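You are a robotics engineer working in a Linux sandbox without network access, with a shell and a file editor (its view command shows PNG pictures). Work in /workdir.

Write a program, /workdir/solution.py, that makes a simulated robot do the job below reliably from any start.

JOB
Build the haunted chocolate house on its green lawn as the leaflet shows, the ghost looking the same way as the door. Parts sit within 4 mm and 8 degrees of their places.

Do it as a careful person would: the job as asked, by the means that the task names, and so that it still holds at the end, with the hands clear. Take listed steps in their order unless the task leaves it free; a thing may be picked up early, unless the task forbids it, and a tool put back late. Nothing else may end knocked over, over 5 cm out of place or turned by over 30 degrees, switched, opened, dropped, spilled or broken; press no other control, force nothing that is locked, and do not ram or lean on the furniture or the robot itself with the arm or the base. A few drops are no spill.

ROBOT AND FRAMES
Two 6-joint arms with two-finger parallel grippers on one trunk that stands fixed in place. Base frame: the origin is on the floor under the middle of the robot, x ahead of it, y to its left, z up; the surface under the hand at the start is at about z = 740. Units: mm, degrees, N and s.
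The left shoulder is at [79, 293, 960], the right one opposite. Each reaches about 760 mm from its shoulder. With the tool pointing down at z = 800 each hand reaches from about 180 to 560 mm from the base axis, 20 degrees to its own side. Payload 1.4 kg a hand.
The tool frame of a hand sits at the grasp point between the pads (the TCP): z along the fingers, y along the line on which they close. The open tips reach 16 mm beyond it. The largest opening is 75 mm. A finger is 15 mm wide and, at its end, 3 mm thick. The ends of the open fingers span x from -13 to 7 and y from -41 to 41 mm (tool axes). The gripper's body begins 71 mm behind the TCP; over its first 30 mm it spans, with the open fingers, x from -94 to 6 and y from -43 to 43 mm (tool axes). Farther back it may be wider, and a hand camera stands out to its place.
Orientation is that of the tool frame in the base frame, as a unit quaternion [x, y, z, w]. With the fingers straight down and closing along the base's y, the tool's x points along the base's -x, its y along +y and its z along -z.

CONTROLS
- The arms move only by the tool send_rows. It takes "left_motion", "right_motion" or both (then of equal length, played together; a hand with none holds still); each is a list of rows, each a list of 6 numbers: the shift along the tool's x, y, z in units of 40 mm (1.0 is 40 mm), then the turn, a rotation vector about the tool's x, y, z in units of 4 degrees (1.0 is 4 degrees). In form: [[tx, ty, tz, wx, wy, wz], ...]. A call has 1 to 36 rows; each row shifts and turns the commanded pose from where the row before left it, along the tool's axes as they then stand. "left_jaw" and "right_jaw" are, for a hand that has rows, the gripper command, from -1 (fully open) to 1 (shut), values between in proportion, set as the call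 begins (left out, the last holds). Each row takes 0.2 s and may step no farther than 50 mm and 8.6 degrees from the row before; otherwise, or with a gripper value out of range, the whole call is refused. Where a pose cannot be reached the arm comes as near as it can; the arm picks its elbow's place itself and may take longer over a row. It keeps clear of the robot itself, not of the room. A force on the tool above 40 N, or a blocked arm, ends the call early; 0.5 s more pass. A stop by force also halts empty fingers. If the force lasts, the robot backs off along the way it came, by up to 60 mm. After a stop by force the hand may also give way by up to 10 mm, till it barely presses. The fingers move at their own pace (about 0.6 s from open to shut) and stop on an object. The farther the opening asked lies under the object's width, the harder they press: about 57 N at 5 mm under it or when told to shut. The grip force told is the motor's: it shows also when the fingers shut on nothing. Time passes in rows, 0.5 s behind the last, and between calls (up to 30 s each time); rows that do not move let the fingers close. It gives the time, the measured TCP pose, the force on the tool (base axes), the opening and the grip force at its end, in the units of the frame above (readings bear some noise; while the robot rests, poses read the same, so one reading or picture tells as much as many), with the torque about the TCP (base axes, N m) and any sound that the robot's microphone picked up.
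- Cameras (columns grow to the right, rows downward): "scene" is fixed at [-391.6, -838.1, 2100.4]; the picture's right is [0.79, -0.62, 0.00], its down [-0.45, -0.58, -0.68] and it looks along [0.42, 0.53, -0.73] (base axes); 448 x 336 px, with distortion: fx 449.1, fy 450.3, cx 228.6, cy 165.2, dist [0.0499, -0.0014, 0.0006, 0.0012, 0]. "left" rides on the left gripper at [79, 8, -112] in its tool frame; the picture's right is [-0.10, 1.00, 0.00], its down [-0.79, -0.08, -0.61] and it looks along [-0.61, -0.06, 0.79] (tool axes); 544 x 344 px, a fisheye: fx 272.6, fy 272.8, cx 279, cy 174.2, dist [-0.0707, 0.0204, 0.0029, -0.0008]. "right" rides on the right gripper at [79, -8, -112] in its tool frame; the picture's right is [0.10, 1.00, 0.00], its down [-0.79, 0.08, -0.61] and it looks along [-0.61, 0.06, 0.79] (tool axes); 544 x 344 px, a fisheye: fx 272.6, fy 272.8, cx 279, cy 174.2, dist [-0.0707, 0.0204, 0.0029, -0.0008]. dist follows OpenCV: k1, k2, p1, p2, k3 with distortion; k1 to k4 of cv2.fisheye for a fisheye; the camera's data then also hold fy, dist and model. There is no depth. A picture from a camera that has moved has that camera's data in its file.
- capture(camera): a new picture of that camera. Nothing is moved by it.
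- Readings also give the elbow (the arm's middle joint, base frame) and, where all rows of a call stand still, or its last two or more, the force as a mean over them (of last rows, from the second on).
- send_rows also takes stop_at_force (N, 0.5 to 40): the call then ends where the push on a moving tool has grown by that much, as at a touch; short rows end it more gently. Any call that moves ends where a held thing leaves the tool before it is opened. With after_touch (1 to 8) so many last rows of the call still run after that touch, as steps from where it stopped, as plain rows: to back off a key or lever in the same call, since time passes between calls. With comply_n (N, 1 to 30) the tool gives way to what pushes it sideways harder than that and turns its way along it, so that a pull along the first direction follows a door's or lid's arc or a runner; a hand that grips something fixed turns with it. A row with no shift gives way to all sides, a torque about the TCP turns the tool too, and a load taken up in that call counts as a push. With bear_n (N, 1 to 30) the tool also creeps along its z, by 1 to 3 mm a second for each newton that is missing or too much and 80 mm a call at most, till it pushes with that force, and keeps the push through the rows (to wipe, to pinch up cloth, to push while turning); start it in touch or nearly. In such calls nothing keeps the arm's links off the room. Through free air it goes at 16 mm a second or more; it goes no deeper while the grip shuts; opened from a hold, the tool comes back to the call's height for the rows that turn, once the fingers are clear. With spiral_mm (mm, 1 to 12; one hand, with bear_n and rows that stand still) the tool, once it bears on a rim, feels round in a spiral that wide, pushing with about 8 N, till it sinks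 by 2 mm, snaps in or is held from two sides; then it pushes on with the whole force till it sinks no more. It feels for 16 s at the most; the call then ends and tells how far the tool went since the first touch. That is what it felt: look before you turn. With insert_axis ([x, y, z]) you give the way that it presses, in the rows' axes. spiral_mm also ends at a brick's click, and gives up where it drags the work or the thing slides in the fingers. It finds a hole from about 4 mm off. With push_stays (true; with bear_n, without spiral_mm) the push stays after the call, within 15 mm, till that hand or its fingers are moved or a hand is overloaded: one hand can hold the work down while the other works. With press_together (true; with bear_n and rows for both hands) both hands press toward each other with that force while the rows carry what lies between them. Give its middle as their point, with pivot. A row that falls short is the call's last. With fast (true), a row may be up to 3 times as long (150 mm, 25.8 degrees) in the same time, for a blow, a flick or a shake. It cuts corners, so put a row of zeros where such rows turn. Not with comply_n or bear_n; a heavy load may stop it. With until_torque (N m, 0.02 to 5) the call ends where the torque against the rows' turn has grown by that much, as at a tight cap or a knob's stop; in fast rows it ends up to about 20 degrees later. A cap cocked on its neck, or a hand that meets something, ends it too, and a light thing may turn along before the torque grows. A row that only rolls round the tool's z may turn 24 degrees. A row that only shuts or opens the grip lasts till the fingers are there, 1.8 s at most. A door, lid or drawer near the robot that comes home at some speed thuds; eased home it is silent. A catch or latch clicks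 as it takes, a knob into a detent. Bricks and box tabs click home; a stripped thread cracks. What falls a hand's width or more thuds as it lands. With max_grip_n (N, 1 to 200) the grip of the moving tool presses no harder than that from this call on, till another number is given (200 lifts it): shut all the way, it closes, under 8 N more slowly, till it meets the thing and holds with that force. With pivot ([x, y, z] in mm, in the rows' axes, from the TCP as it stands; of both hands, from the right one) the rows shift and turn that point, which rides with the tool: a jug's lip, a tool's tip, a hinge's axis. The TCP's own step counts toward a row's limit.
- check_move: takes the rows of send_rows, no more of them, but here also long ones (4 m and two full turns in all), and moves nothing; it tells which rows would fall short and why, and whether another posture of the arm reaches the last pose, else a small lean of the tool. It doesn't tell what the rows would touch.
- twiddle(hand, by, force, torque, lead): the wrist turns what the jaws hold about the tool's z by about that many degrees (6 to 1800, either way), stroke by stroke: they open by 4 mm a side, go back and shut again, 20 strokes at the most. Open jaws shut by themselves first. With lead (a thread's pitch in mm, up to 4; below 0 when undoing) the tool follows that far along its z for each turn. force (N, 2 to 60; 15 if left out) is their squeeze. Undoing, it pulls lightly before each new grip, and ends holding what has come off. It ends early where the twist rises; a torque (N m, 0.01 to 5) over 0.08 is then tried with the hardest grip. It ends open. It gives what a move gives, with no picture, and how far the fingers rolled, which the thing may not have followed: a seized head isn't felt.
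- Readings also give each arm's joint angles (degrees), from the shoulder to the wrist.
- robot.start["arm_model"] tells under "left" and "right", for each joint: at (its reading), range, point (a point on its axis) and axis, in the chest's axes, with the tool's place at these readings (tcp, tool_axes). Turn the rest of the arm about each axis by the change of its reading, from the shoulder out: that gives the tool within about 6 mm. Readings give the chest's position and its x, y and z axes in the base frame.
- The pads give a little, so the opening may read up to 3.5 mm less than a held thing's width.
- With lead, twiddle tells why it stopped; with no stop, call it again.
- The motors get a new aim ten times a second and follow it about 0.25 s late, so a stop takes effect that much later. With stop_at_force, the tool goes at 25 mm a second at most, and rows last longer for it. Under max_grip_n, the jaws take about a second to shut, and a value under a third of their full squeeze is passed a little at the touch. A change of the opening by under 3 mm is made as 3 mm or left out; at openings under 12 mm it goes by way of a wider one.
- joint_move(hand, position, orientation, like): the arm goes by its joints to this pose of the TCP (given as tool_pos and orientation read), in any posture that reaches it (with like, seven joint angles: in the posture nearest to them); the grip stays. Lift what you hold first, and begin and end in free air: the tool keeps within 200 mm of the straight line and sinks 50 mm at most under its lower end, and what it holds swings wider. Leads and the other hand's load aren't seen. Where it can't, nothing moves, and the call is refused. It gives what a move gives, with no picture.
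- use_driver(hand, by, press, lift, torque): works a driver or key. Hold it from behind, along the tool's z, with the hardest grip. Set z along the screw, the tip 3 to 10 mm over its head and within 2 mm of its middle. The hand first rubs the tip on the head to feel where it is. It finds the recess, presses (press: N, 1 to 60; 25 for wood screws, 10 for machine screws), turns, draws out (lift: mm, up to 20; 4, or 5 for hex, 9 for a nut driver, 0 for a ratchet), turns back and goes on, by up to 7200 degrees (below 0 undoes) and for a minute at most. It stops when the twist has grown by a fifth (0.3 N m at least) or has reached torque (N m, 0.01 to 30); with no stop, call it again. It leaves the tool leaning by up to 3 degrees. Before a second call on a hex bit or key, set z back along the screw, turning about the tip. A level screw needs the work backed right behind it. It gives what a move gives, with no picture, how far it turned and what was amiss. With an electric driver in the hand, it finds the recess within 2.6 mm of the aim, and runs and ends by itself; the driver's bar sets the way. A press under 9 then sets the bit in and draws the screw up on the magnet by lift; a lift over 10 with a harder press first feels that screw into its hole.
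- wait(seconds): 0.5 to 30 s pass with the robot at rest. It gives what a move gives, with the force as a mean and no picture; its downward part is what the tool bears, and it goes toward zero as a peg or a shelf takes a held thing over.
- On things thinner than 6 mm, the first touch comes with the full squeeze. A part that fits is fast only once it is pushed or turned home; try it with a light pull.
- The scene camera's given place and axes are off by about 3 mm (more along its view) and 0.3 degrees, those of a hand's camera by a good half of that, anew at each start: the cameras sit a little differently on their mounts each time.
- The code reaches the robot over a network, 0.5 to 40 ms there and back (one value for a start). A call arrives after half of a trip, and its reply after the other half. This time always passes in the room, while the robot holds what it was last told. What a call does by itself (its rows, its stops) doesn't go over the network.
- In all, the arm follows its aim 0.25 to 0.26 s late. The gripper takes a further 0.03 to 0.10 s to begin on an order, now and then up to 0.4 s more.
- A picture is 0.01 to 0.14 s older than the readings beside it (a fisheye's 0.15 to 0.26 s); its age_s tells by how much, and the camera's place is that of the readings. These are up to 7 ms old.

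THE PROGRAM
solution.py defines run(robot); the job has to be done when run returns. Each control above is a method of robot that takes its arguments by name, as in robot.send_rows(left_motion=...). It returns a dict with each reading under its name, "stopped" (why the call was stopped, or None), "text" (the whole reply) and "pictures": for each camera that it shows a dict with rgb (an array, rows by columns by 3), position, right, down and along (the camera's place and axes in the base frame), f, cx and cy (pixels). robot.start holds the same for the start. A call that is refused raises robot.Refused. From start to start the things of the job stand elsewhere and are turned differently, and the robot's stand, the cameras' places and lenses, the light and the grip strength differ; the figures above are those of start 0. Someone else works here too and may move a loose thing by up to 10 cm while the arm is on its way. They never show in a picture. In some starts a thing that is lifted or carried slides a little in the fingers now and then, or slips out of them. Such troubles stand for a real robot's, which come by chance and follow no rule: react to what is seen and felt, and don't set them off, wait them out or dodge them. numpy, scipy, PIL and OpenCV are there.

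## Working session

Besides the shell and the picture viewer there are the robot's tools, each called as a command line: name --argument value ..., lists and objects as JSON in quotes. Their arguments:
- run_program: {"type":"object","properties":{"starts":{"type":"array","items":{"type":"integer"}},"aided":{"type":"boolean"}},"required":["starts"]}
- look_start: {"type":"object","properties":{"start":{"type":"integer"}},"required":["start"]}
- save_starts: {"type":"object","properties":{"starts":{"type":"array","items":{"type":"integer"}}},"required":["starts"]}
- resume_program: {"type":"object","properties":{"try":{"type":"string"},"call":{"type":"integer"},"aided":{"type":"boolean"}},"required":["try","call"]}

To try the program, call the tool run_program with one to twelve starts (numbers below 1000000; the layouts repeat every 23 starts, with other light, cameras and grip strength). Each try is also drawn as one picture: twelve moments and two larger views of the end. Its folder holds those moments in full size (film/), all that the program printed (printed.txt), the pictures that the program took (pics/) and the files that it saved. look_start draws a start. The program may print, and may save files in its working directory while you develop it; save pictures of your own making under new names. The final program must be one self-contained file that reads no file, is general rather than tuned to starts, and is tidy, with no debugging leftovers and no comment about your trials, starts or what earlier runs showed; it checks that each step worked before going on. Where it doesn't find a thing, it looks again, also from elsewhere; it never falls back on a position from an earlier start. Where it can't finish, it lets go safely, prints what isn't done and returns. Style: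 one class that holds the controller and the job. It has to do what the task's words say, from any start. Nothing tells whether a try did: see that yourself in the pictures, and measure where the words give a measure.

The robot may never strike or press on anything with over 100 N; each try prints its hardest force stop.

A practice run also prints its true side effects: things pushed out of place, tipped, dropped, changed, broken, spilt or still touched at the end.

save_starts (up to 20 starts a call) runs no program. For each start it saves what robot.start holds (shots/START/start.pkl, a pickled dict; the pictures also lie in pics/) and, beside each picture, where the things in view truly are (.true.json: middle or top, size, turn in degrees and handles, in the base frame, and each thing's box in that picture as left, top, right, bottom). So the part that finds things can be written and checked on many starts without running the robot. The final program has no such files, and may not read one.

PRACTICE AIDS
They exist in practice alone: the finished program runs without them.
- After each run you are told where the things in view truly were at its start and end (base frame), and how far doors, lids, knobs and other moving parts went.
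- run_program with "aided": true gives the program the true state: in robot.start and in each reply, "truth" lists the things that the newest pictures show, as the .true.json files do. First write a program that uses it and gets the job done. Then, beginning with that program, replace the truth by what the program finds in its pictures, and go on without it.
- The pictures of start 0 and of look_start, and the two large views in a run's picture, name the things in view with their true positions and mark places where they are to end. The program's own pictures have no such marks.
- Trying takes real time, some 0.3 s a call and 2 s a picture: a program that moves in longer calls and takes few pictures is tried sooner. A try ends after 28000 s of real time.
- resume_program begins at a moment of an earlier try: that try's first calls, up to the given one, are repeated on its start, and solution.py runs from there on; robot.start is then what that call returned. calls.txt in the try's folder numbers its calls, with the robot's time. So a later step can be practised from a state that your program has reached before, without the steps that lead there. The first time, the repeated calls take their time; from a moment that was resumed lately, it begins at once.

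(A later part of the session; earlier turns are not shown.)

```bash
cd /workdir && cat src/p4.py
```

```text
    # ------------------------------------------------------------ looking about

    def viewpoints(self, arm, spot, distance):
        """Postures that show a spot in the open part of an arm's picture, each with its cost, heading and lean."""
        headings, leans = (grid.ravel() for grid in np.meshgrid(np.arange(0, 360, 15.0), np.arange(-30, 46, 7.5)))
        sight = apply(arm.mount, distance * unit(np.array([0, -0.27, 1])))[0]
        joints = self.joints_for(arm, shift(*spot) @ turn(Z, headings) @ turn(Y, -leans) @ DOWN @ shift(*-sight))
        room = joint_room(joints)
        costs = 10 / room.clip(1) + length(joints - arm.joints) / 200
        return tuple(values[room > 4] for values in (joints, costs, headings, leans))

    def look_at(self, spot, distance, heading=None, lean=0.0):
        """Takes a picture of a spot, if possible looking towards this heading. Returns None if no hand gets there."""
        options = []
        for arm in self.arms.values():
            joints, costs, headings, leans = self.viewpoints(arm, spot, distance)
            costs += np.abs(leans - lean) / 20 + 0.6 * arm.parked + 9 * bool(arm.held)
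            if heading is not None:
                costs += np.abs((headings - heading + 180) % 360 - 180) / 30
            options += zip(costs, itertools.repeat(arm), joints)
        obstacles = self.obstacles()
        clear = ((arm, joints) for _, arm, joints in sorted(options, key=lambda option: option[0])
                 if self.clearance(arm, joints[None], OPEN, obstacles, self.load(arm))[0] > 26)
        for arm, joints in itertools.islice(clear, 0, 15, 7):
            if self.attempt(self.travel, arm, joints, None if arm.held else OPEN):
                return self.look(arm)
        return None

    def watch(self, arm, goal, ways):
        """Has the free arm watch from the side while this one brings its thing to a goal and leaves by these ways."""
        watcher, thing = self.arms[OTHER[arm.hand]], arm.held
        tool, spot = goal @ np.linalg.inv(thing.pose), apply(goal, thing.shape.middle)[0]
        there, *leaving = (self.body(arm, self.joints_for(arm, shift(*way) @ tool)) for way in (np.zeros(3), *ways))
        joints, costs, _, leans = map(np.concatenate, zip(*(self.viewpoints(watcher, spot, distance)
                                                            for distance in (220, 280, 350, 440))))
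        eyes = (self.tool_at(watcher, joints) @ watcher.mount)[:, :3, 3]
        marks = apply(goal, thing.shape.corners[(thing.shape.corners @ BEARINGS.T).argmax(0)])
        sights = marks + (eyes[:, None] - marks) * np.linspace(0.03, 0.75, 25)[:, None, None, None]
        worth = (distances(self.obstacles() + there, sights) > 0).all(0).mean(1)
        worth *= 0.25 + np.abs(unit(eyes - spot) @ tool[:3, 1])
        costs += np.abs(leans - 25) / 40 - 4 * np.log(worth / length(eyes - spot) + 1e-6)
        working = grown(sum(leaving, there), ARMS_APART)
        obstacles = self.obstacles() + working + self.other_arm(watcher)
        clear = (posture for posture in joints[np.argsort(costs)]
                 if self.clearance(watcher, posture[None], OPEN, obstacles)[0] > 20)
        for posture in itertools.islice(clear, 5):
            if self.route(watcher, self.posture(watcher), posture, working)[0] >= 0:
                if self.attempt(self.travel, watcher, posture, OPEN, False):
                    self.watcher = watcher
                    return self.loosen(thing, self.slack(thing))
        self.park(watcher)

    def survey(self):
        """Looks over the whole table, from other sides too while a thing is missing."""
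        views = [self.make_view(arm, self.robot.start['pictures'][arm.hand]) for arm in self.arms.values()]
        for view in views:
            self.calibrate(view)
        wanted = [self.lawn, self.block, *(thing for thing in self.things if thing.kind in LOOSE)]
        for swing in (0, 50, -50):
            for x, y, heading in SURVEY:
                views.append(self.look_at((x, y, TABLE), 350, heading + swing, 15 * (x > 500)))
            views = [view for view in views if view]
            for thing in wanted:
                if thing.pose is None:
                    self.seek(thing, views)
            if all(thing.pose is not None for thing in wanted):
                break
        memory = self.remember()
        self.seek(self.leaflet, views)
        pose = self.leaflet.pose
        self.restore(memory)
        self.leaflet.pose = pose
        self.find_edge(views)

    def find(self, thing):
        """Looks for a thing that is not where it was: first near its last place, then all over the table."""
        spots = [(*self.place(thing)[:2, 3], heading) for heading in (None, 60, -60)] if self.known(thing) else []
        views = []
        for x, y, heading in spots + [(x, y, heading + swing) for swing in (25, -25) for x, y, heading in SURVEY]:
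            view = self.look_at((x, y, TABLE), 400 if thing is self.lawn else 330, heading)
            if view:
                views = views[-2:] + [view]
                shown = thing.parent is None and self.known(thing) and not thing.missed
                if shown and self.try_fit(view, thing, 0.65) >= 0.65 or self.seek(thing, views):
                    return True
        return False

    def inspect(self, parts, view=None):
        """Measures how parts stand on the lawn, from other sides too till each has shown well and in its place.

        A part that no picture shows where it should is looked for on the table.
        """
        absences = {part.number: 0 for part in parts}
        for heading in (None, 55, -55, 0):
            if not view:
                spot = np.mean([apply(self.place(part), part.shape.middle)[0] for part in parts], 0)
                view = self.look_at(spot, 300, heading, 20)
            for part in parts if view and not self.lawn.missed else ():
                self.track(view, part)
                if part.shown >= 20:
                    absences[part.number] += 1 if part.support < 0.4 else -9
                    parts = [other for other in parts if other is not part or part.support < 0.55 or not self.seated(part)]
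            if not parts:
                return
            view = None
        for part in parts:
            if absences[part.number] >= 2:
                seat = part.pose
                if not self.find(part):
                    self.reset(part, part.base, seat, self.slack(part))

    def find_face(self, ghost):
        """Looks at the ghost from several sides till its face has shown well."""
        for swing in (0, 0, 120, -120, 60, -60, 180):
            if ghost.face.max() > 1.5:
                return
            pose = self.place(ghost)
            front = pose @ turn(Z, FACINGS[ghost.face.argmax()] if ghost.face.max() > 0.2 else swing)
            self.look_at(pose[:3, 3] + [0, 0, 35], 190, np.degrees(np.arctan2(front[1, 1], front[0, 1])), 22)
            if ghost.missed:
                raise RuntimeError('the ghost is not where it was')

    # ------------------------------------------------------------ handling

    def root(self, thing):
        return thing if thing.parent is None else self.root(thing.parent)

    def nudged(self, thing):
        """Allows for a small shift of whatever a thing stands in."""
        if thing is not None:
            self.loosen(self.root(thing), spread(1, 1, 0, 0, 0, 0.5))

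    def take(self, plan):
        """Goes to a thing step by step, making sure that it is still there, and grips it."""
        arm, thing, grasp, way = plan.arm, plan.thing, plan.grasp, plan.start.empty
        root, planned = self.root(thing), self.place(thing) @ grasp.pose

        def aim(share):
            tool = self.place(thing) @ grasp.pose
            change = as_step(between(planned, tool))
            if root.missed or length(change[:3]) > 16 or length(change[3:]) > 8:
                raise RuntimeError(f'the {root.kind} is not where it was')
            return shift(*(share * way)) @ tool

        def failure(words):
            self.loosen(root, self.slack(root))
            for other in thing.grasps:
                other.failures += 0.7 * (other.point == grasp.point) + 0.3 * (other is grasp)
            return RuntimeError(f'the fingers {words} the {thing.kind}')

        self.travel(arm, self.joints_for(arm, aim(1)), plan.start.gap)
        self.look(arm)
        above = apply(self.place(thing), thing.shape.corners)[:, 2].max() + 23 - planned[2, 3]
        room = (plan.start.gap - grasp.width) / 2
        self.lead(arm, lambda: aim(min(above / way[2], 0.8)), (4, room / 4, 4))
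        lag = self.slide(arm, aim(0), 0.3, pressing=True)
        if length(lag[:3]) > 5:
            raise failure('met')
        self.look(arm)
        if length(between(aim(0), self.place(arm.tool))[:3, 3]) > 6:
            raise failure('are not at')
        self.play(arm, [self.posture(arm)], 0.0, pressing=True, max_grip_n=DRAG_GRIP if thing.kind in TRAYS else GRIP)
        self.nudged(thing.parent)
        if not -4.5 < arm.gap - grasp.width < 4:
            self.play(arm, [self.posture(arm)], plan.start.gap, pressing=True)
            raise failure('missed')
        self.hand_over(thing, arm.tool)
        arm.held, arm.grasp = thing, grasp
        loose = np.array([1, 0, 1, 0, 1, thing.kind in ROUND])
        thing.pose = as_pose(as_step(thing.pose @ grasp.pose) * loose) @ np.linalg.inv(grasp.pose)
        axes = adjoint(np.linalg.inv(thing.pose))
        self.renew(thing, axes * loose @ np.linalg.inv(axes), axes @ spread(0.6, 0.4, 0.6, 0.6, 0.7, 0.6) @ axes.T)

    @staticmethod
    def present_grasp(arm):
        return Record(pose=np.linalg.inv(arm.held.pose), width=arm.grasp.width, spare=arm.grasp.spare)

    def check_hold(self, arm):
        """Makes sure that the thing is still between the fingers."""
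        thing = arm.held
        if arm.gap < arm.grasp.width - 5.5:
            self.hand_over(thing, None)
            arm.held, thing.missed = None, True
            raise RuntimeError(f'the {thing.kind} slipped out')

    def look_holding(self, arm):
        """Looks at the held thing and its surroundings, first from the side if the other arm watches."""
        thing = arm.held
        self.check_hold(arm)
        self.loosen(thing, self.slack(thing) / (30 if self.watcher else 400))
        watched = bool(self.watcher and self.look(self.watcher)) and thing.shown >= 20 and thing.support > 0.5
        self.look(arm, trusting=watched and not self.lawn.missed)

    def carry(self, arm, base, seats):
        """Brings the held thing over the best of its seats on a base (None: the table). Returns that seat."""
        thing = arm.held
        self.leave(arm)
        self.check_hold(arm)
        grasp = self.present_grasp(arm)
        berths = [(self.berth(arm, thing, self.place(base) @ seat, grasp, True), seat) for seat in seats]
        berth, seat = min((pair for pair in berths if pair[0]), key=lambda pair: pair[0].cost, default=(None, None))
        if not berth:
            return None
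        self.travel(arm, self.joints_for(arm, shift(*berth.loaded) @ shift(z=RISE) @ self.place(base) @ seat @ grasp.pose))
        if base:
            self.watch(arm, self.place(base) @ seat, [berth.empty])
        self.look_holding(arm)
        return seat

    def site(self, base, seat):
        """The pose of a seat in the room, as long as its base shows where it should."""
        if base and self.root(base).missed:
            raise RuntimeError('the lawn is not where it was')
        return self.place(base) @ seat

    def insert(self, arm, base, seat):
        """Dips one end of the tab or peg into its hole, leads it to the hole's side, rights it and lets it down."""
        thing = arm.held
        (choices, lean), depth = foot_ends(thing.kind, np.linalg.inv(thing.pose)), FOOT[thing.kind][1]

        def ends(end, steps):
            """Poses of the foot's low end for steps: along and across the hole, height over its rim, lean."""
            return np.array([self.site(base, seat) @ end @ shift(along, across, depth + height) @ turn(Y, tilt)
                             for along, across, height, tilt in steps])

        def postures(end, steps):
            return self.joints_for(arm, ends(end, steps) @ np.linalg.inv(thing.pose @ end))

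        def press(steps, home=()):
            """Goes through steps of the low end, then of the whole part from its seat. Returns the part's pose from there."""
            poses = [self.site(base, seat) @ as_pose(step) @ np.linalg.inv(thing.pose) for step in home]
            rows = [*(postures(end, steps) if steps else ()), *(self.joints_for(arm, pose) for pose in poses)]
            self.play(arm, rows + rows[-1:], pressing=True)
            self.loosen(arm.tool, spread(*JOLT / 2))
            self.nudged(base)
            self.look_holding(arm)
            return between(self.site(base, seat), self.place(thing))

        down, aside, jams = np.array([0, 0, -1, 0, 0, 0]), 0.0, np.zeros(2)
        for _ in range(5):
            rooms = self.dip_room(arm, thing, self.site(base, seat), self.present_grasp(arm))
            if rooms.max() < -1:
                break
            choice = np.argmax(rooms.clip(max=6) + rooms / 100 - jams)
            end = choices[choice]
            self.lead(arm, lambda: ends(end, [(-2.5, aside, 4, lean)])[0], (1.5, 0.8, 1.8), end)
            pose = press([(-2.5, aside + wag, height, lean) for wag, height in DIP_STEPS])
            _, across, height = between(end, pose @ end)[:3, 3] - [0, 0, depth]
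            if height < -2:
                pose = press([(along, aside, -4, lean) for along in (-1, 0.5, 2, 3)]
                             + [(3, aside, -4, tilt) for tilt in np.linspace(lean, 0, 5)[1:]]
                             + [(2, aside, -6, 0), (1, aside, -8, 0)], [0 * down, 3 * down])
                for push in (4, 7, 10):
                    if 0.8 < pose[2, 3] < depth - 3 * (push > 4):
                        pose = press([], WIGGLE + push * down)
                if pose[2, 3] < 2.5:
                    return
                jams[choice] += 1
            else:
                aside = np.clip(aside - 0.5 * across, -1.5, 1.5)
            self.relax(arm)
            self.slide(arm, shift(z=np.clip(depth + 8 - pose[2, 3], 8, 18)) @ self.place(arm.tool), 0.15)
            self.nudged(base)
            self.look_holding(arm)
        raise RuntimeError(f'the {thing.kind} did not go in')

    def set_down(self, arm, base, seat):
        """Lowers the held thing onto the table or, the roof, onto the gables."""
        for height, tolerance in ((RISE, 4), (4, 0.8 if base else 4)):
            self.lead(arm, lambda: shift(z=height) @ self.site(base, seat), (max(tolerance, 1.5), tolerance, 2.5))
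        self.slide(arm, shift(z=-2) @ self.site(base, seat) @ np.linalg.inv(arm.held.pose), 0.1, pressing=True)

    def let_go(self, arm, base=None, seat=None):
        thing = arm.held
        gap, _ = self.opening(arm, thing, self.place(thing), self.present_grasp(arm))
        self.attempt(self.relax, arm)
        self.attempt(self.play, arm, [self.posture(arm)], gap, True)
        self.hand_over(thing, base)
        arm.held = None
        if thing.kind in FOOT and base:
            turned = as_step(between(seat, thing.pose))[5] * (thing.kind in ROUND)
            self.reset(thing, base, seat @ turn(Z, turned), spread(0.4, 0.4, 0.8, 2, 0.7, 0.5))
        elif base:
            self.reset(thing, base, seat @ shift(y=between(seat, thing.pose)[1, 3]), spread(0.6, 1.5, 0.5, 0.4, 1, 0.4))
        else:
            heading = np.degrees(np.arctan2(thing.pose[1, 0], thing.pose[0, 0]))
            self.suppose(thing, shift(*thing.pose[:2, 3], TABLE) @ turn(Z, heading), np.eye(4), 3.0)
        self.leave(arm)
        if base:
            self.inspect([thing], self.watcher and self.look(self.watcher))
        else:
            self.look(arm)

    # ------------------------------------------------------------ the job

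    @staticmethod
    def alike(thing, pose):
        """All poses in which a thing looks as it does in this one."""
        step = {'door gable': 360, 'ghost': 360}.get(thing.kind, 15 if thing.kind in ROUND else 180)
        return pose @ turn(Z, np.arange(0, 360, step))

    def seats(self, part):
        """All poses on its base in which a part stands right."""
        facing = FACINGS[part.face.argmax()] if part.kind == 'ghost' else 0
        return self.alike(part, shift(*part.spot[:3]) @ turn(Z, part.spot[3] - facing))

    def seated(self, part):
        for seat in self.seats(part) if part.parent is part.base else ():
            miss = between(seat, part.pose)
            turned = as_step(miss)[3:] * [1, 1, part.kind not in ROUND or part.kind == 'ghost']
            if length(apply(miss, part.shape.middle) - part.shape.middle)[0] < 3.2 and length(turned) < 5.5:
                return True
        return False

    def stands(self, thing):
        """Poses on the table with free room for a thing and the fingers."""
        headings = range(0, {'ghost': 360, 'door gable': 360}.get(thing.kind, 1 if thing.kind in ROUND else 180), 30)
        poses = np.array([shift(x, y, TABLE) @ turn(Z, heading)
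                          for x in range(240, 601, 40) for y in range(-400, 481, 40) for heading in headings])
        return poses[self.table_room(thing, poses, (1, 0.7, 0.35)) > 30]

    def hand_on(self, thing, goals):
        """Sets a thing down on the table where a hand can take it on to one of its goals."""
        stands, costs = self.stands(thing), [grasp.cost for grasp in thing.grasps]
        resting = self.strain(thing, stands)
        ranks = sum((resting + self.strain(thing, [pose], extra)).min(1)
                    for pose, extra in ((self.place(thing), costs), (goals[0], self.grasp_costs(thing, goals[0]))))
        for stand in stands[np.argsort(ranks)[:12]]:
            plan = self.plan(thing, [stand], goals, 6) and self.plan(thing, [self.place(thing)], self.alike(thing, stand))
            if plan:
                self.take(plan)
                return self.put(plan.arm, None, self.alike(thing, stand))
        raise RuntimeError(f'no hand can bring the {thing.kind} to its place')

    def put(self, arm, base, seats):
        """Puts the held thing on one of these seats; on the table if the hand can't bring it there."""
        seat = self.carry(arm, base, seats)
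        if seat is None:
            base, stands = None, self.stands(arm.held)
            rooms = joint_room(self.joints_for(arm, stands @ np.linalg.inv(arm.held.pose)))
            seat = self.carry(arm, None, stands[np.argsort(-rooms)[:20]])
        if seat is None:
            raise RuntimeError(f'there is no place for the {arm.held.kind}')
        (self.insert if base and arm.held.kind in FOOT else self.set_down)(arm, base, seat)
        self.let_go(arm, base, seat)

    def drag(self, tray, path):
        """Slides a tray along as much of a path as one hand can, by the web between two holes. Returns whether it did."""
        for count in sorted({int(np.ceil(share * len(path))) for share in (1, 0.8, 0.6, 0.45, 0.3)} - {1}, reverse=True):
            plan = self.plan(tray, path[:count - 1], path[count - 1:count], 5)
            if plan:
                arm = plan.arm
                self.take(plan)
                tools = path[:count] @ np.linalg.inv(tray.pose)
                tools[:, 2, 3] = self.place(arm.tool)[2, 3] + 1
                postures = np.vstack([self.posture(arm), self.joints_for(arm, tools[1:])])
                try:
                    self.play(arm, self.paced(arm, postures, 0.3), pressing=True)
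                finally:
                    self.let_go(arm)
                return True
        return False

    def shift_lawn(self):
        """Drags the lawn if the steps left are much easier elsewhere. Returns whether it did."""
        blocks = np.array([shift(-pull) @ self.block.pose for pull in (0, 50, 100)])

        def cost_at(lawns):
            apart = [distances([(self.block.shape, block)], apply(lawns, rim(self.lawn.shape) + [0, 0, 9])).min(1) for block in blocks]
            return (self.effort(lawns, blocks) + [0, DRAG_COST, DRAG_COST + 0.5] + HOPELESS * (np.transpose(apart) < [0, 12, 12])).min(1)

        return self.drag(self.lawn, self.drag_path(self.lawn, cost_at))

    def draw_block_near(self):
        """Drags the block to where the gables are within reach. Returns whether it did."""
        if self.block_home is None:
            self.block_home = self.block.pose
        return self.drag(self.block, self.drag_path(self.block, lambda blocks: self.effort([self.lawn.pose], blocks)[0]))

    def put_block_back(self):
        """Drags the block back if it stands far from where it stood. Returns whether it did."""
        def away(poses):
            return length(apply(poses, rim(self.block.shape)) - apply(self.block_home, rim(self.block.shape))).mean(-1)

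        return (self.block_home is not None and away(self.block.pose) > 30
                and self.drag(self.block, self.drag_path(self.block, lambda blocks: away(blocks) / 4)))

    def advance(self, part):
        """Does the next move that brings a part nearer to its place."""
        arm = next((arm for arm in self.arms.values() if arm.held), None)
        if arm:
            self.check_hold(arm)
        for thing in (self.lawn, self.root(part)) if not arm else (self.lawn,):
            if (thing.pose is None or thing.missed) and not self.find(thing):
                raise RuntimeError(f'the {thing.kind} is not to be seen')
        if arm:
            part = arm.held
            return self.put(arm, part.base, self.seats(part))
        for cover in self.parts:
            if cover.kind == COVERS.get(part.kind) and cover.parent is cover.base and part.parent is part.base:
                return self.hand_on(cover, self.place(cover.base) @ self.seats(cover))
        if len(self.family(self.lawn)) == 1 and self.shift_lawn():
            return
        if 'gable' not in part.kind and self.put_block_back():
            return
        if part.kind == 'ghost':
            self.find_face(part)
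        goals = self.place(part.base) @ self.seats(part)
        plan = self.plan(part, [self.place(part)], goals)
        if plan:
            self.take(plan)
            self.put(plan.arm, part.base, self.seats(part))
        elif not (part.parent is self.block and (self.draw_block_near() or self.shift_lawn())):
            self.hand_on(part, goals)

    def parts_left(self):
        return [part for part in self.parts if not self.seated(part)]

    def check_house(self):
        """Measures the finished house anew: every part, and the way that the ghost looks."""
        ghost = next(part for part in self.parts if part.kind == 'ghost')
        for part in self.parts:
            self.loosen(part, self.slack(part) / 25)
        self.inspect(self.parts)
        if ghost.parent is ghost.base:
            ghost.face *= 0.3 / max(ghost.face.max(), 0.3)
            self.find_face(ghost)

    def attempt(self, action, *arguments):
        """Does something that may go wrong; then the hands stop pressing. Returns whether it went well."""
        try:
            action(*arguments)
            return True
        except (RuntimeError, ValueError, self.robot.Refused) as trouble:
            print('Trouble:', trouble)
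        for arm in self.arms.values():
            if length(between(arm.command, self.read_tool(arm.hand))[:3, 3]) > 6 and action != self.relax:
                self.attempt(self.relax, arm)
        return False

    def clear_hands(self):
        """Sets down what the hands still hold and takes them out of the way."""
        for arm in self.arms.values():
            if arm.held:
                self.put(arm, None, [])
        for arm in sorted(self.arms.values(), key=lambda arm: arm is not self.watcher):
            self.park(arm)

    def build(self):
        self.attempt(self.survey)
        for _ in range(3):
            while self.parts_left() and self.parts_left()[0].attempts < ATTEMPTS:
                part = self.parts_left()[0]
                part.attempts += 1
                self.attempt(self.advance, part)
            if self.parts_left() or self.attempt(self.check_house) and not self.parts_left():
                break
        any(self.attempt(self.clear_hands) for _ in range(3))
        if self.parts_left():
            print('Not done:', ', '.join(part.kind for part in self.parts_left()))


def run(robot):
    Builder(robot).build()
```

```bash
cd /workdir && cat src/dev.py; cat res.sh ev.sh lg.sh; ls runs
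```

```text
# ================================================================ development add-on
import pickle, time, traceback, os
np.set_printoptions(precision=1, suppress=True, linewidth=200)


_print = print
def print(*a, **k):
    if LOG: 
        with open('log.txt', 'a') as f: _print(*a, file=f)
    else: _print(*a, **k)
LOG = False


class Proxy:
    def __init__(s, robot, n=0):
        s.r, s.start, s.Refused, s.n, s.log, s.truth = robot, robot.start, robot.Refused, n, [], None

    def __getattr__(s, name):
        def call(**k):
            reply = getattr(s.r, name)(**k)
            s.n += 1
            s.truth = reply.get('truth', s.truth)
            s.log.append((s.n, name, k, {a: b for a, b in reply.items() if a != 'pictures'}))
            return reply
        return call


def draw(view, scale=2):
    im = cv2.resize((255 * (view.rgb[:, :, ::-1] / 255.) ** .75).astype(np.uint8), None, fx=scale, fy=scale, interpolation=cv2.INTER_CUBIC)
    for line, m, q, left in getattr(view, 'fits', []):
        for u, n, mm, qq, l in zip(line.pixels, line.normals, m, q, left):
            p = ((u + (mm - l) * n + .5) * scale - .5)
            c = (0, 255, 0) if qq > .12 and abs(l) < 1 else (0, 255, 255) if qq > .12 else (0, 0, 255)
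            cv2.circle(im, (int(round(p[0] * 4)), int(round(p[1] * 4))), 4, c, -1, cv2.LINE_AA, 2)
    return im


class Dev(Builder):
    def say(s, *a):
        print('[%d %.1f]' % (s.robot.n, s.reply['t']), *a, flush=True)

    def checkpoint(s, tag):
        state = {k: v for k, v in vars(s).items() if k not in ('robot', 'reply')}
        state['reply'] = {k: v for k, v in s.reply.items() if k != 'pictures'}
        shapes = [t.shape for t in s.things]
        for t in s.things: t.shape = None
        pickle.dump(state, open('ck%03d_%s.pkl' % (s.robot.n, tag), 'wb'))
        for t, shape in zip(s.things, shapes): t.shape = shape

    def resume(s, path):
        vars(s).update(pickle.load(open(path, 'rb')))
        for t in s.things: t.shape = MODELS[t.kind]
        s.robot.n = int(os.path.basename(path)[2:].split('_')[0])

    def survey(s):
        if s.lawn.pose is None:
            super().survey()
            s.say('EDGE %.0f' % s.edge)
            s.checkpoint('survey')

    def play(s, arm, postures, gap=None, pressing=False, **options):
        try:
            lag = super().play(arm, postures, gap, pressing, **options)
        except RuntimeError:
            s.say('STOP', arm.hand, s.reply[arm.hand + '_contact_force'], s.reply[arm.hand + '_joint angles'], str(s.reply.get('stopped'))[:200])
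            raise
        h = arm.hand
        s.say('  play', h[0], len(postures), 'gap %.1f' % arm.gap, 'lag', s.read_tool(h)[:3, :3] @ lag[:3], lag[3:], 'F', s.reply[h + '_contact_force'],
              [l for l in s.reply['text'].split('\n') if 'sound' in l.lower() or 'short' in l.lower() or 'heard' in l.lower()] or '')
        return lag

    def make_view(s, arm, picture):
        if s.robot.n: s.checkpoint('look')
        return super().make_view(arm, picture)

    def look(s, arm, trusting=False):
        t = time.time()
        view = super().look(arm, trusting)
        cv2.imwrite('ov%03d.jpg' % s.robot.n, draw(view))
        s.say('  look', arm.hand[0], ' '.join('%s%s:%.0f/%d' % ('!' * bool(th.missed), th.kind[:4], 100 * th.support, th.shown) for th in s.things if th.shown and th.kind not in ('leaflet', 'fingertips')), '%.1fs' % (time.time() - t))
        for hand in s.arms.values():
            th = hand.held
            if th:
                ok = getattr(s, 'aim', None) and s.known(s.aim[0])
                s.say('    in hand', as_step(th.pose @ hand.grasp.pose), *(['to seat', as_step(between(s.place(s.aim[0]) @ s.aim[1], s.place(th)))] if ok else []))
        return view

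    def seek(s, thing, views):
        t = time.time()
        found = super().seek(thing, views)
        s.say('seek', thing.kind, '%.2f' % thing.trust, found and as_step(thing.pose), '%.1fs' % (time.time() - t))
        return found

    def take(s, plan):
        g = plan.grasp.pose
        s.aim = None
        s.say('TAKE', plan.thing.kind, plan.arm.hand, 'lean %.0f' % (np.degrees(np.arccos(-g[2, 2])) * np.sign(g[2, 0])), g[:3, 3], 'w', plan.grasp.width, 'gap', plan.start.gap, 'cost %.1f' % plan.cost)
        return super().take(plan)

    def advance(s, thing):
        if len(s.parts) - len(s.parts_left()) >= getattr(s, 'until', 99): raise SystemError('enough')
        s.checkpoint('advance')
        super().advance(thing)
        if thing.parent is thing.base: s.tell_seat('PLACED', thing)

    def tell_seat(s, word, thing):
        seat = min(s.seats(thing), key=lambda seat: length(as_step(between(seat, thing.pose))[3:]))
        s.say(word, thing.kind, as_step(between(seat, thing.pose)), s.seated(thing))
        if word == 'PLACED': s.tell_truth(thing)

    def check_house(s):
        s.checkpoint('check')
        s.say('CHECK')
        super().check_house()
        for thing in s.parts:
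            if thing.parent is thing.base: s.tell_seat('  final', thing)

    def attempt(s, action, *arguments):
        def logged(*a):
            try: action(*a)
            except (ValueError, s.robot.Refused): print(traceback.format_exc()); raise
        return super().attempt(action if action == s.relax else logged, *arguments)

    def tell_truth(s, thing):
        T = s.robot.truth or []
        for lawn in [t for t in T if 'lawn' in t['name']]:
            pose = shift(*lawn['centre'][:2], TABLE) @ turn(Z, lawn['yaw'])
            for t in T:
                if thing.kind in t['name']:
                    p = apply(np.linalg.inv(pose), np.array(t['centre'], float))[0]
                    if abs(p[0]) < 150 and abs(p[1]) < 110:
                        s.say('   truth', t['name'], p, '%.1f' % ((t['yaw'] - lawn['yaw'] + 180) % 360 - 180), t['foot_top_z'])

    def drag(s, tray, path):
        if len(path) > 1:
            s.checkpoint('drag')
            s.say('DRAG', tray.kind, as_step(path[0])[[0, 1, 5]], '->', as_step(path[-1])[[0, 1, 5]], len(path))
        done = super().drag(tray, path)
        if len(path) > 1: s.say('DRAGGED', done, as_step(tray.pose), tray.missed)
        return done

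    def watch(s, arm, goal, ways):
        s.checkpoint('watch')
        t = time.time()
        super().watch(arm, goal, ways)
        if s.watcher:
            d = s.place(s.watcher.camera)[:3, 3] - apply(goal, arm.held.shape.middle)[0]
            s.say('  watch from %.0f side %.2f up %.2f' % (length(d), abs(unit(d) @ (goal @ np.linalg.inv(arm.held.pose))[:3, 1]), unit(d)[2]), '%.1fs' % (time.time() - t))
        else: s.say('NO WATCHER')

    def inspect(s, parts, view=None):
        super().inspect(parts, view)
        s.say('  inspected', ' '.join('%s%s:%.0f/%d' % ('!' * bool(th.missed), th.kind[:4], 100 * th.support, th.shown) for th in parts))

    def calibrate(s, view):
        super().calibrate(view)
        s.say('camera', view.arm.hand, (view.arm.camera.pose @ np.linalg.inv(view.arm.mount))[:3, 3], '%.2f' % s.tips.support)

    def insert(s, arm, base, seat):
        s.aim = base, seat
        s.checkpoint('insert')
        s.say('INSERT', arm.held.kind)
        return super().insert(arm, base, seat)

    def set_down(s, arm, base, seat):
        s.aim = base, seat
        s.checkpoint('setdown')
        s.say('SET DOWN', arm.held.kind)
        return super().set_down(arm, base, seat)


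def main(b):
    b.build()


def run(robot):
    global LOG
    LOG = True
    proxy = Proxy(robot)
    if len(robot.start.get('pictures') or {}) < 2:
        proxy.start = pickle.load(open('/workdir/shots/19/start.pkl', 'rb'))
    b = Dev(proxy)
    b.reply = robot.start
    t = time.time()
    try:
        main(b)
    except SystemError:
        pass
    except Exception:
        print(traceback.format_exc())
    _print('real %.0f s, cpu %.0f s, sim %.0f s, left %d' % (time.time() - t, time.process_time(), b.reply['t'], len(b.parts_left())))
    pickle.dump(b.robot.log, open('calls.pkl', 'wb'))
#!/bin/bash
# ./res.sh RUN CKNAME [python statement run after resuming]
cd /workdir; ls runs/$1/$2* | head -3
f=$(ls /workdir/runs/$1/$2* | head -1)
printf 'def main(b):\n    b.resume("%s")\n    %s\n    b.build()\n' "$f" "${3:-pass}" > /tmp/xres.py
./build.sh dev /tmp/xres.py && python3 -c "import ast;ast.parse(open('solution.py').read())"
#!/bin/bash
# troubles only
for r in "$@"; do echo "== $r"; grep -E 'Trouble|STOP|DRAG|seek .*\]$|False|NO WATCH|Traceback|Error|CHECK|Not done' runs/$r/log.txt | grep -v 'DRAGGED True' | sed -E 's/ +/ /g; s/\[ /[/g; s/\.[0-9]\]/]/; s/Trouble: //' | uniq -c | sed -E 's/^ +1 //' | cut -c1-150; done
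#!/bin/bash
# condensed log
for r in "$@"; do echo "== $r"; awk '/play . (2[89]|3[0-9]) / && ins {print; next} /INSERT|SET DOWN/{ins=1} /PLACED/{ins=0} /to seat/{if(ins)print; next} /  play |  look |in hand|seek|INSERT|SET DOWN|   truth/{next} {print}' runs/$r/log.txt | uniq | cut -c1-150; done
002_start1
004_start2
005_start2
006_start19
007_start19
008_start19
009_start10
009_start3
009_start9
010_start17
010_start19
011_start17
011_start19
012_start19
013_start19
014_start19
015_start19
015_start42
016_start19
016_start42
016_start65
017_start65
018_start1
018_start12
018_start17
018_start5
019_start0
019_start1
019_start10
019_start11
019_start2
019_start3
019_start4
019_start5
019_start6
019_start7
019_start8
019_start9
020_start2
021_start12
021_start13
021_start14
021_start15
021_start16
021_start17
021_start18
021_start19
021_start20
021_start21
021_start22
021_start3
022_start0
022_start19
022_start3
023_start0
024_start23
024_start24
024_start25
024_start26
024_start27
024_start28
024_start29
024_start30
024_start31
024_start32
024_start33
024_start34
```

```bash
cd /workdir && export OMP_NUM_THREADS=1 OPENBLAS_NUM_THREADS=1; cat slip.py; python3 slip.py 024 2>&1 | cut -c1-220 | head -60
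```

```text
# every slip-out: heights, and where the thing truly ended
import pickle,sys,glob,re,numpy as np
np.set_printoptions(precision=0,suppress=True,linewidth=200)
for run in sorted(r for p in sys.argv[1:] for r in glob.glob('runs/'+p+'*')):
    log=pickle.load(open(run+'/calls.pkl','rb'));txt=open(run+'/log.txt').read()
    takes=[(int(a),k) for a,k in re.findall(r'\[(\d+) \S+ TAKE (.*?) (?:left|right) lean',txt)]
    for i,c in enumerate(log):
        if 'left the tool' in (c[3].get('stopped') or ''):
            h='left' if 'left_motion' in c[2] else 'right';kind=[k for n,k in takes if n<c[0]][-1]
            g=[d for d in log[:i] if 'max_grip_n' in d[2]][-1]
            before=[t for d in log[:i][-12:] if d[1]=='capture' for t in d[3].get('truth',[]) if kind in t['name']][-2:]
            seen=[]
            for d in log[i:i+40]:
                if 'max_grip_n' in d[2]: break
                seen+=[(t['centre'],t['tilt'],t['yaw'],t['foot_top_z']) for t in d[3].get('truth',[]) if d[1]=='capture' and kind in t['name']]
            print(run[5:],c[0],kind,'grip at',np.array(g[3][h+'_tool_pos']),'stop',np.array(c[3][h+'_tool_pos'])-g[3][h+'_tool_pos'],'dt %.1f'%(c[3]['t']-g[3]['t']),re.findall(r'row \d+',c[3]['stopped']),'of',len(c[2][h+'_motion']),'gap',c[3][h+'_finger_gap'],[l for l in c[3]['text'].split('\n') if 'sound' in l or 'heard' in l])
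            print('     was',before[-1:] and before[-1]['centre'],'now',seen[:1],seen[-1:] if seen[-1:]!=seen[:1] else '')
024_start28 218 door gable grip at [499. 488. 833.] stop [ 1.  0. 78.] dt 2.9 ['row 10'] of 10 gap 0.0 []
     was [497.0, 489.0, 807.0] now [] 
024_start29 600 ghost grip at [415. -50. 780.] stop [-1.  1. 53.] dt 2.0 ['row 8'] of 10 gap 10.5 []
     was [412.0, -41.0, 769.0] now [([412.0, -40.0, 769.0], 0, -86.0, [740.0, 798.0])] 
024_start29 637 ghost grip at [412. -46. 780.] stop [ 10.  29. 177.] dt 4.4 ['row 4'] of 19 gap 4.4 ['heard: thud']
     was [412.0, -40.0, 769.0] now [] 
024_start30 288 tower grip at [ 481. -100.  850.] stop [ 0. -2. 79.] dt 2.8 ['row 10'] of 10 gap 18.7 []
     was [480.0, -112.0, 799.0] now [([541.0, -83.0, 760.0], 90, -64.0, [732.0, 787.0])] 
024_start31 330 spire grip at [351. -73. 760.] stop [ 1. -0. 36.] dt 1.7 ['row 7'] of 10 gap 29.7 []
     was [351.0, -70.0, 772.0] now [([344.0, -68.0, 772.0], 0, -166.0, [740.0, 805.0])] 
024_start31 611 ghost grip at [ 348. -228.  769.] stop [-22. 113.  76.] dt 5.8 ['row 16'] of 22 gap 12.4 []
     was [346.0, -230.0, 769.0] now [([285.0, -116.0, 755.0], 97, -124.0, [729.0, 780.0])] 
024_start34 441 tombstone grip at [492. 461. 785.] stop [ 0. -2. 60.] dt 2.1 ['row 9'] of 10 gap 9.9 []
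     was [469.0, 409.0, 770.0] now [([485.0, 462.0, 770.0], 0, -106.0, [748.0, 792.0])] [([469.0, 409.0, 770.0], 0, -106.0, [748.0, 792.0])]
```

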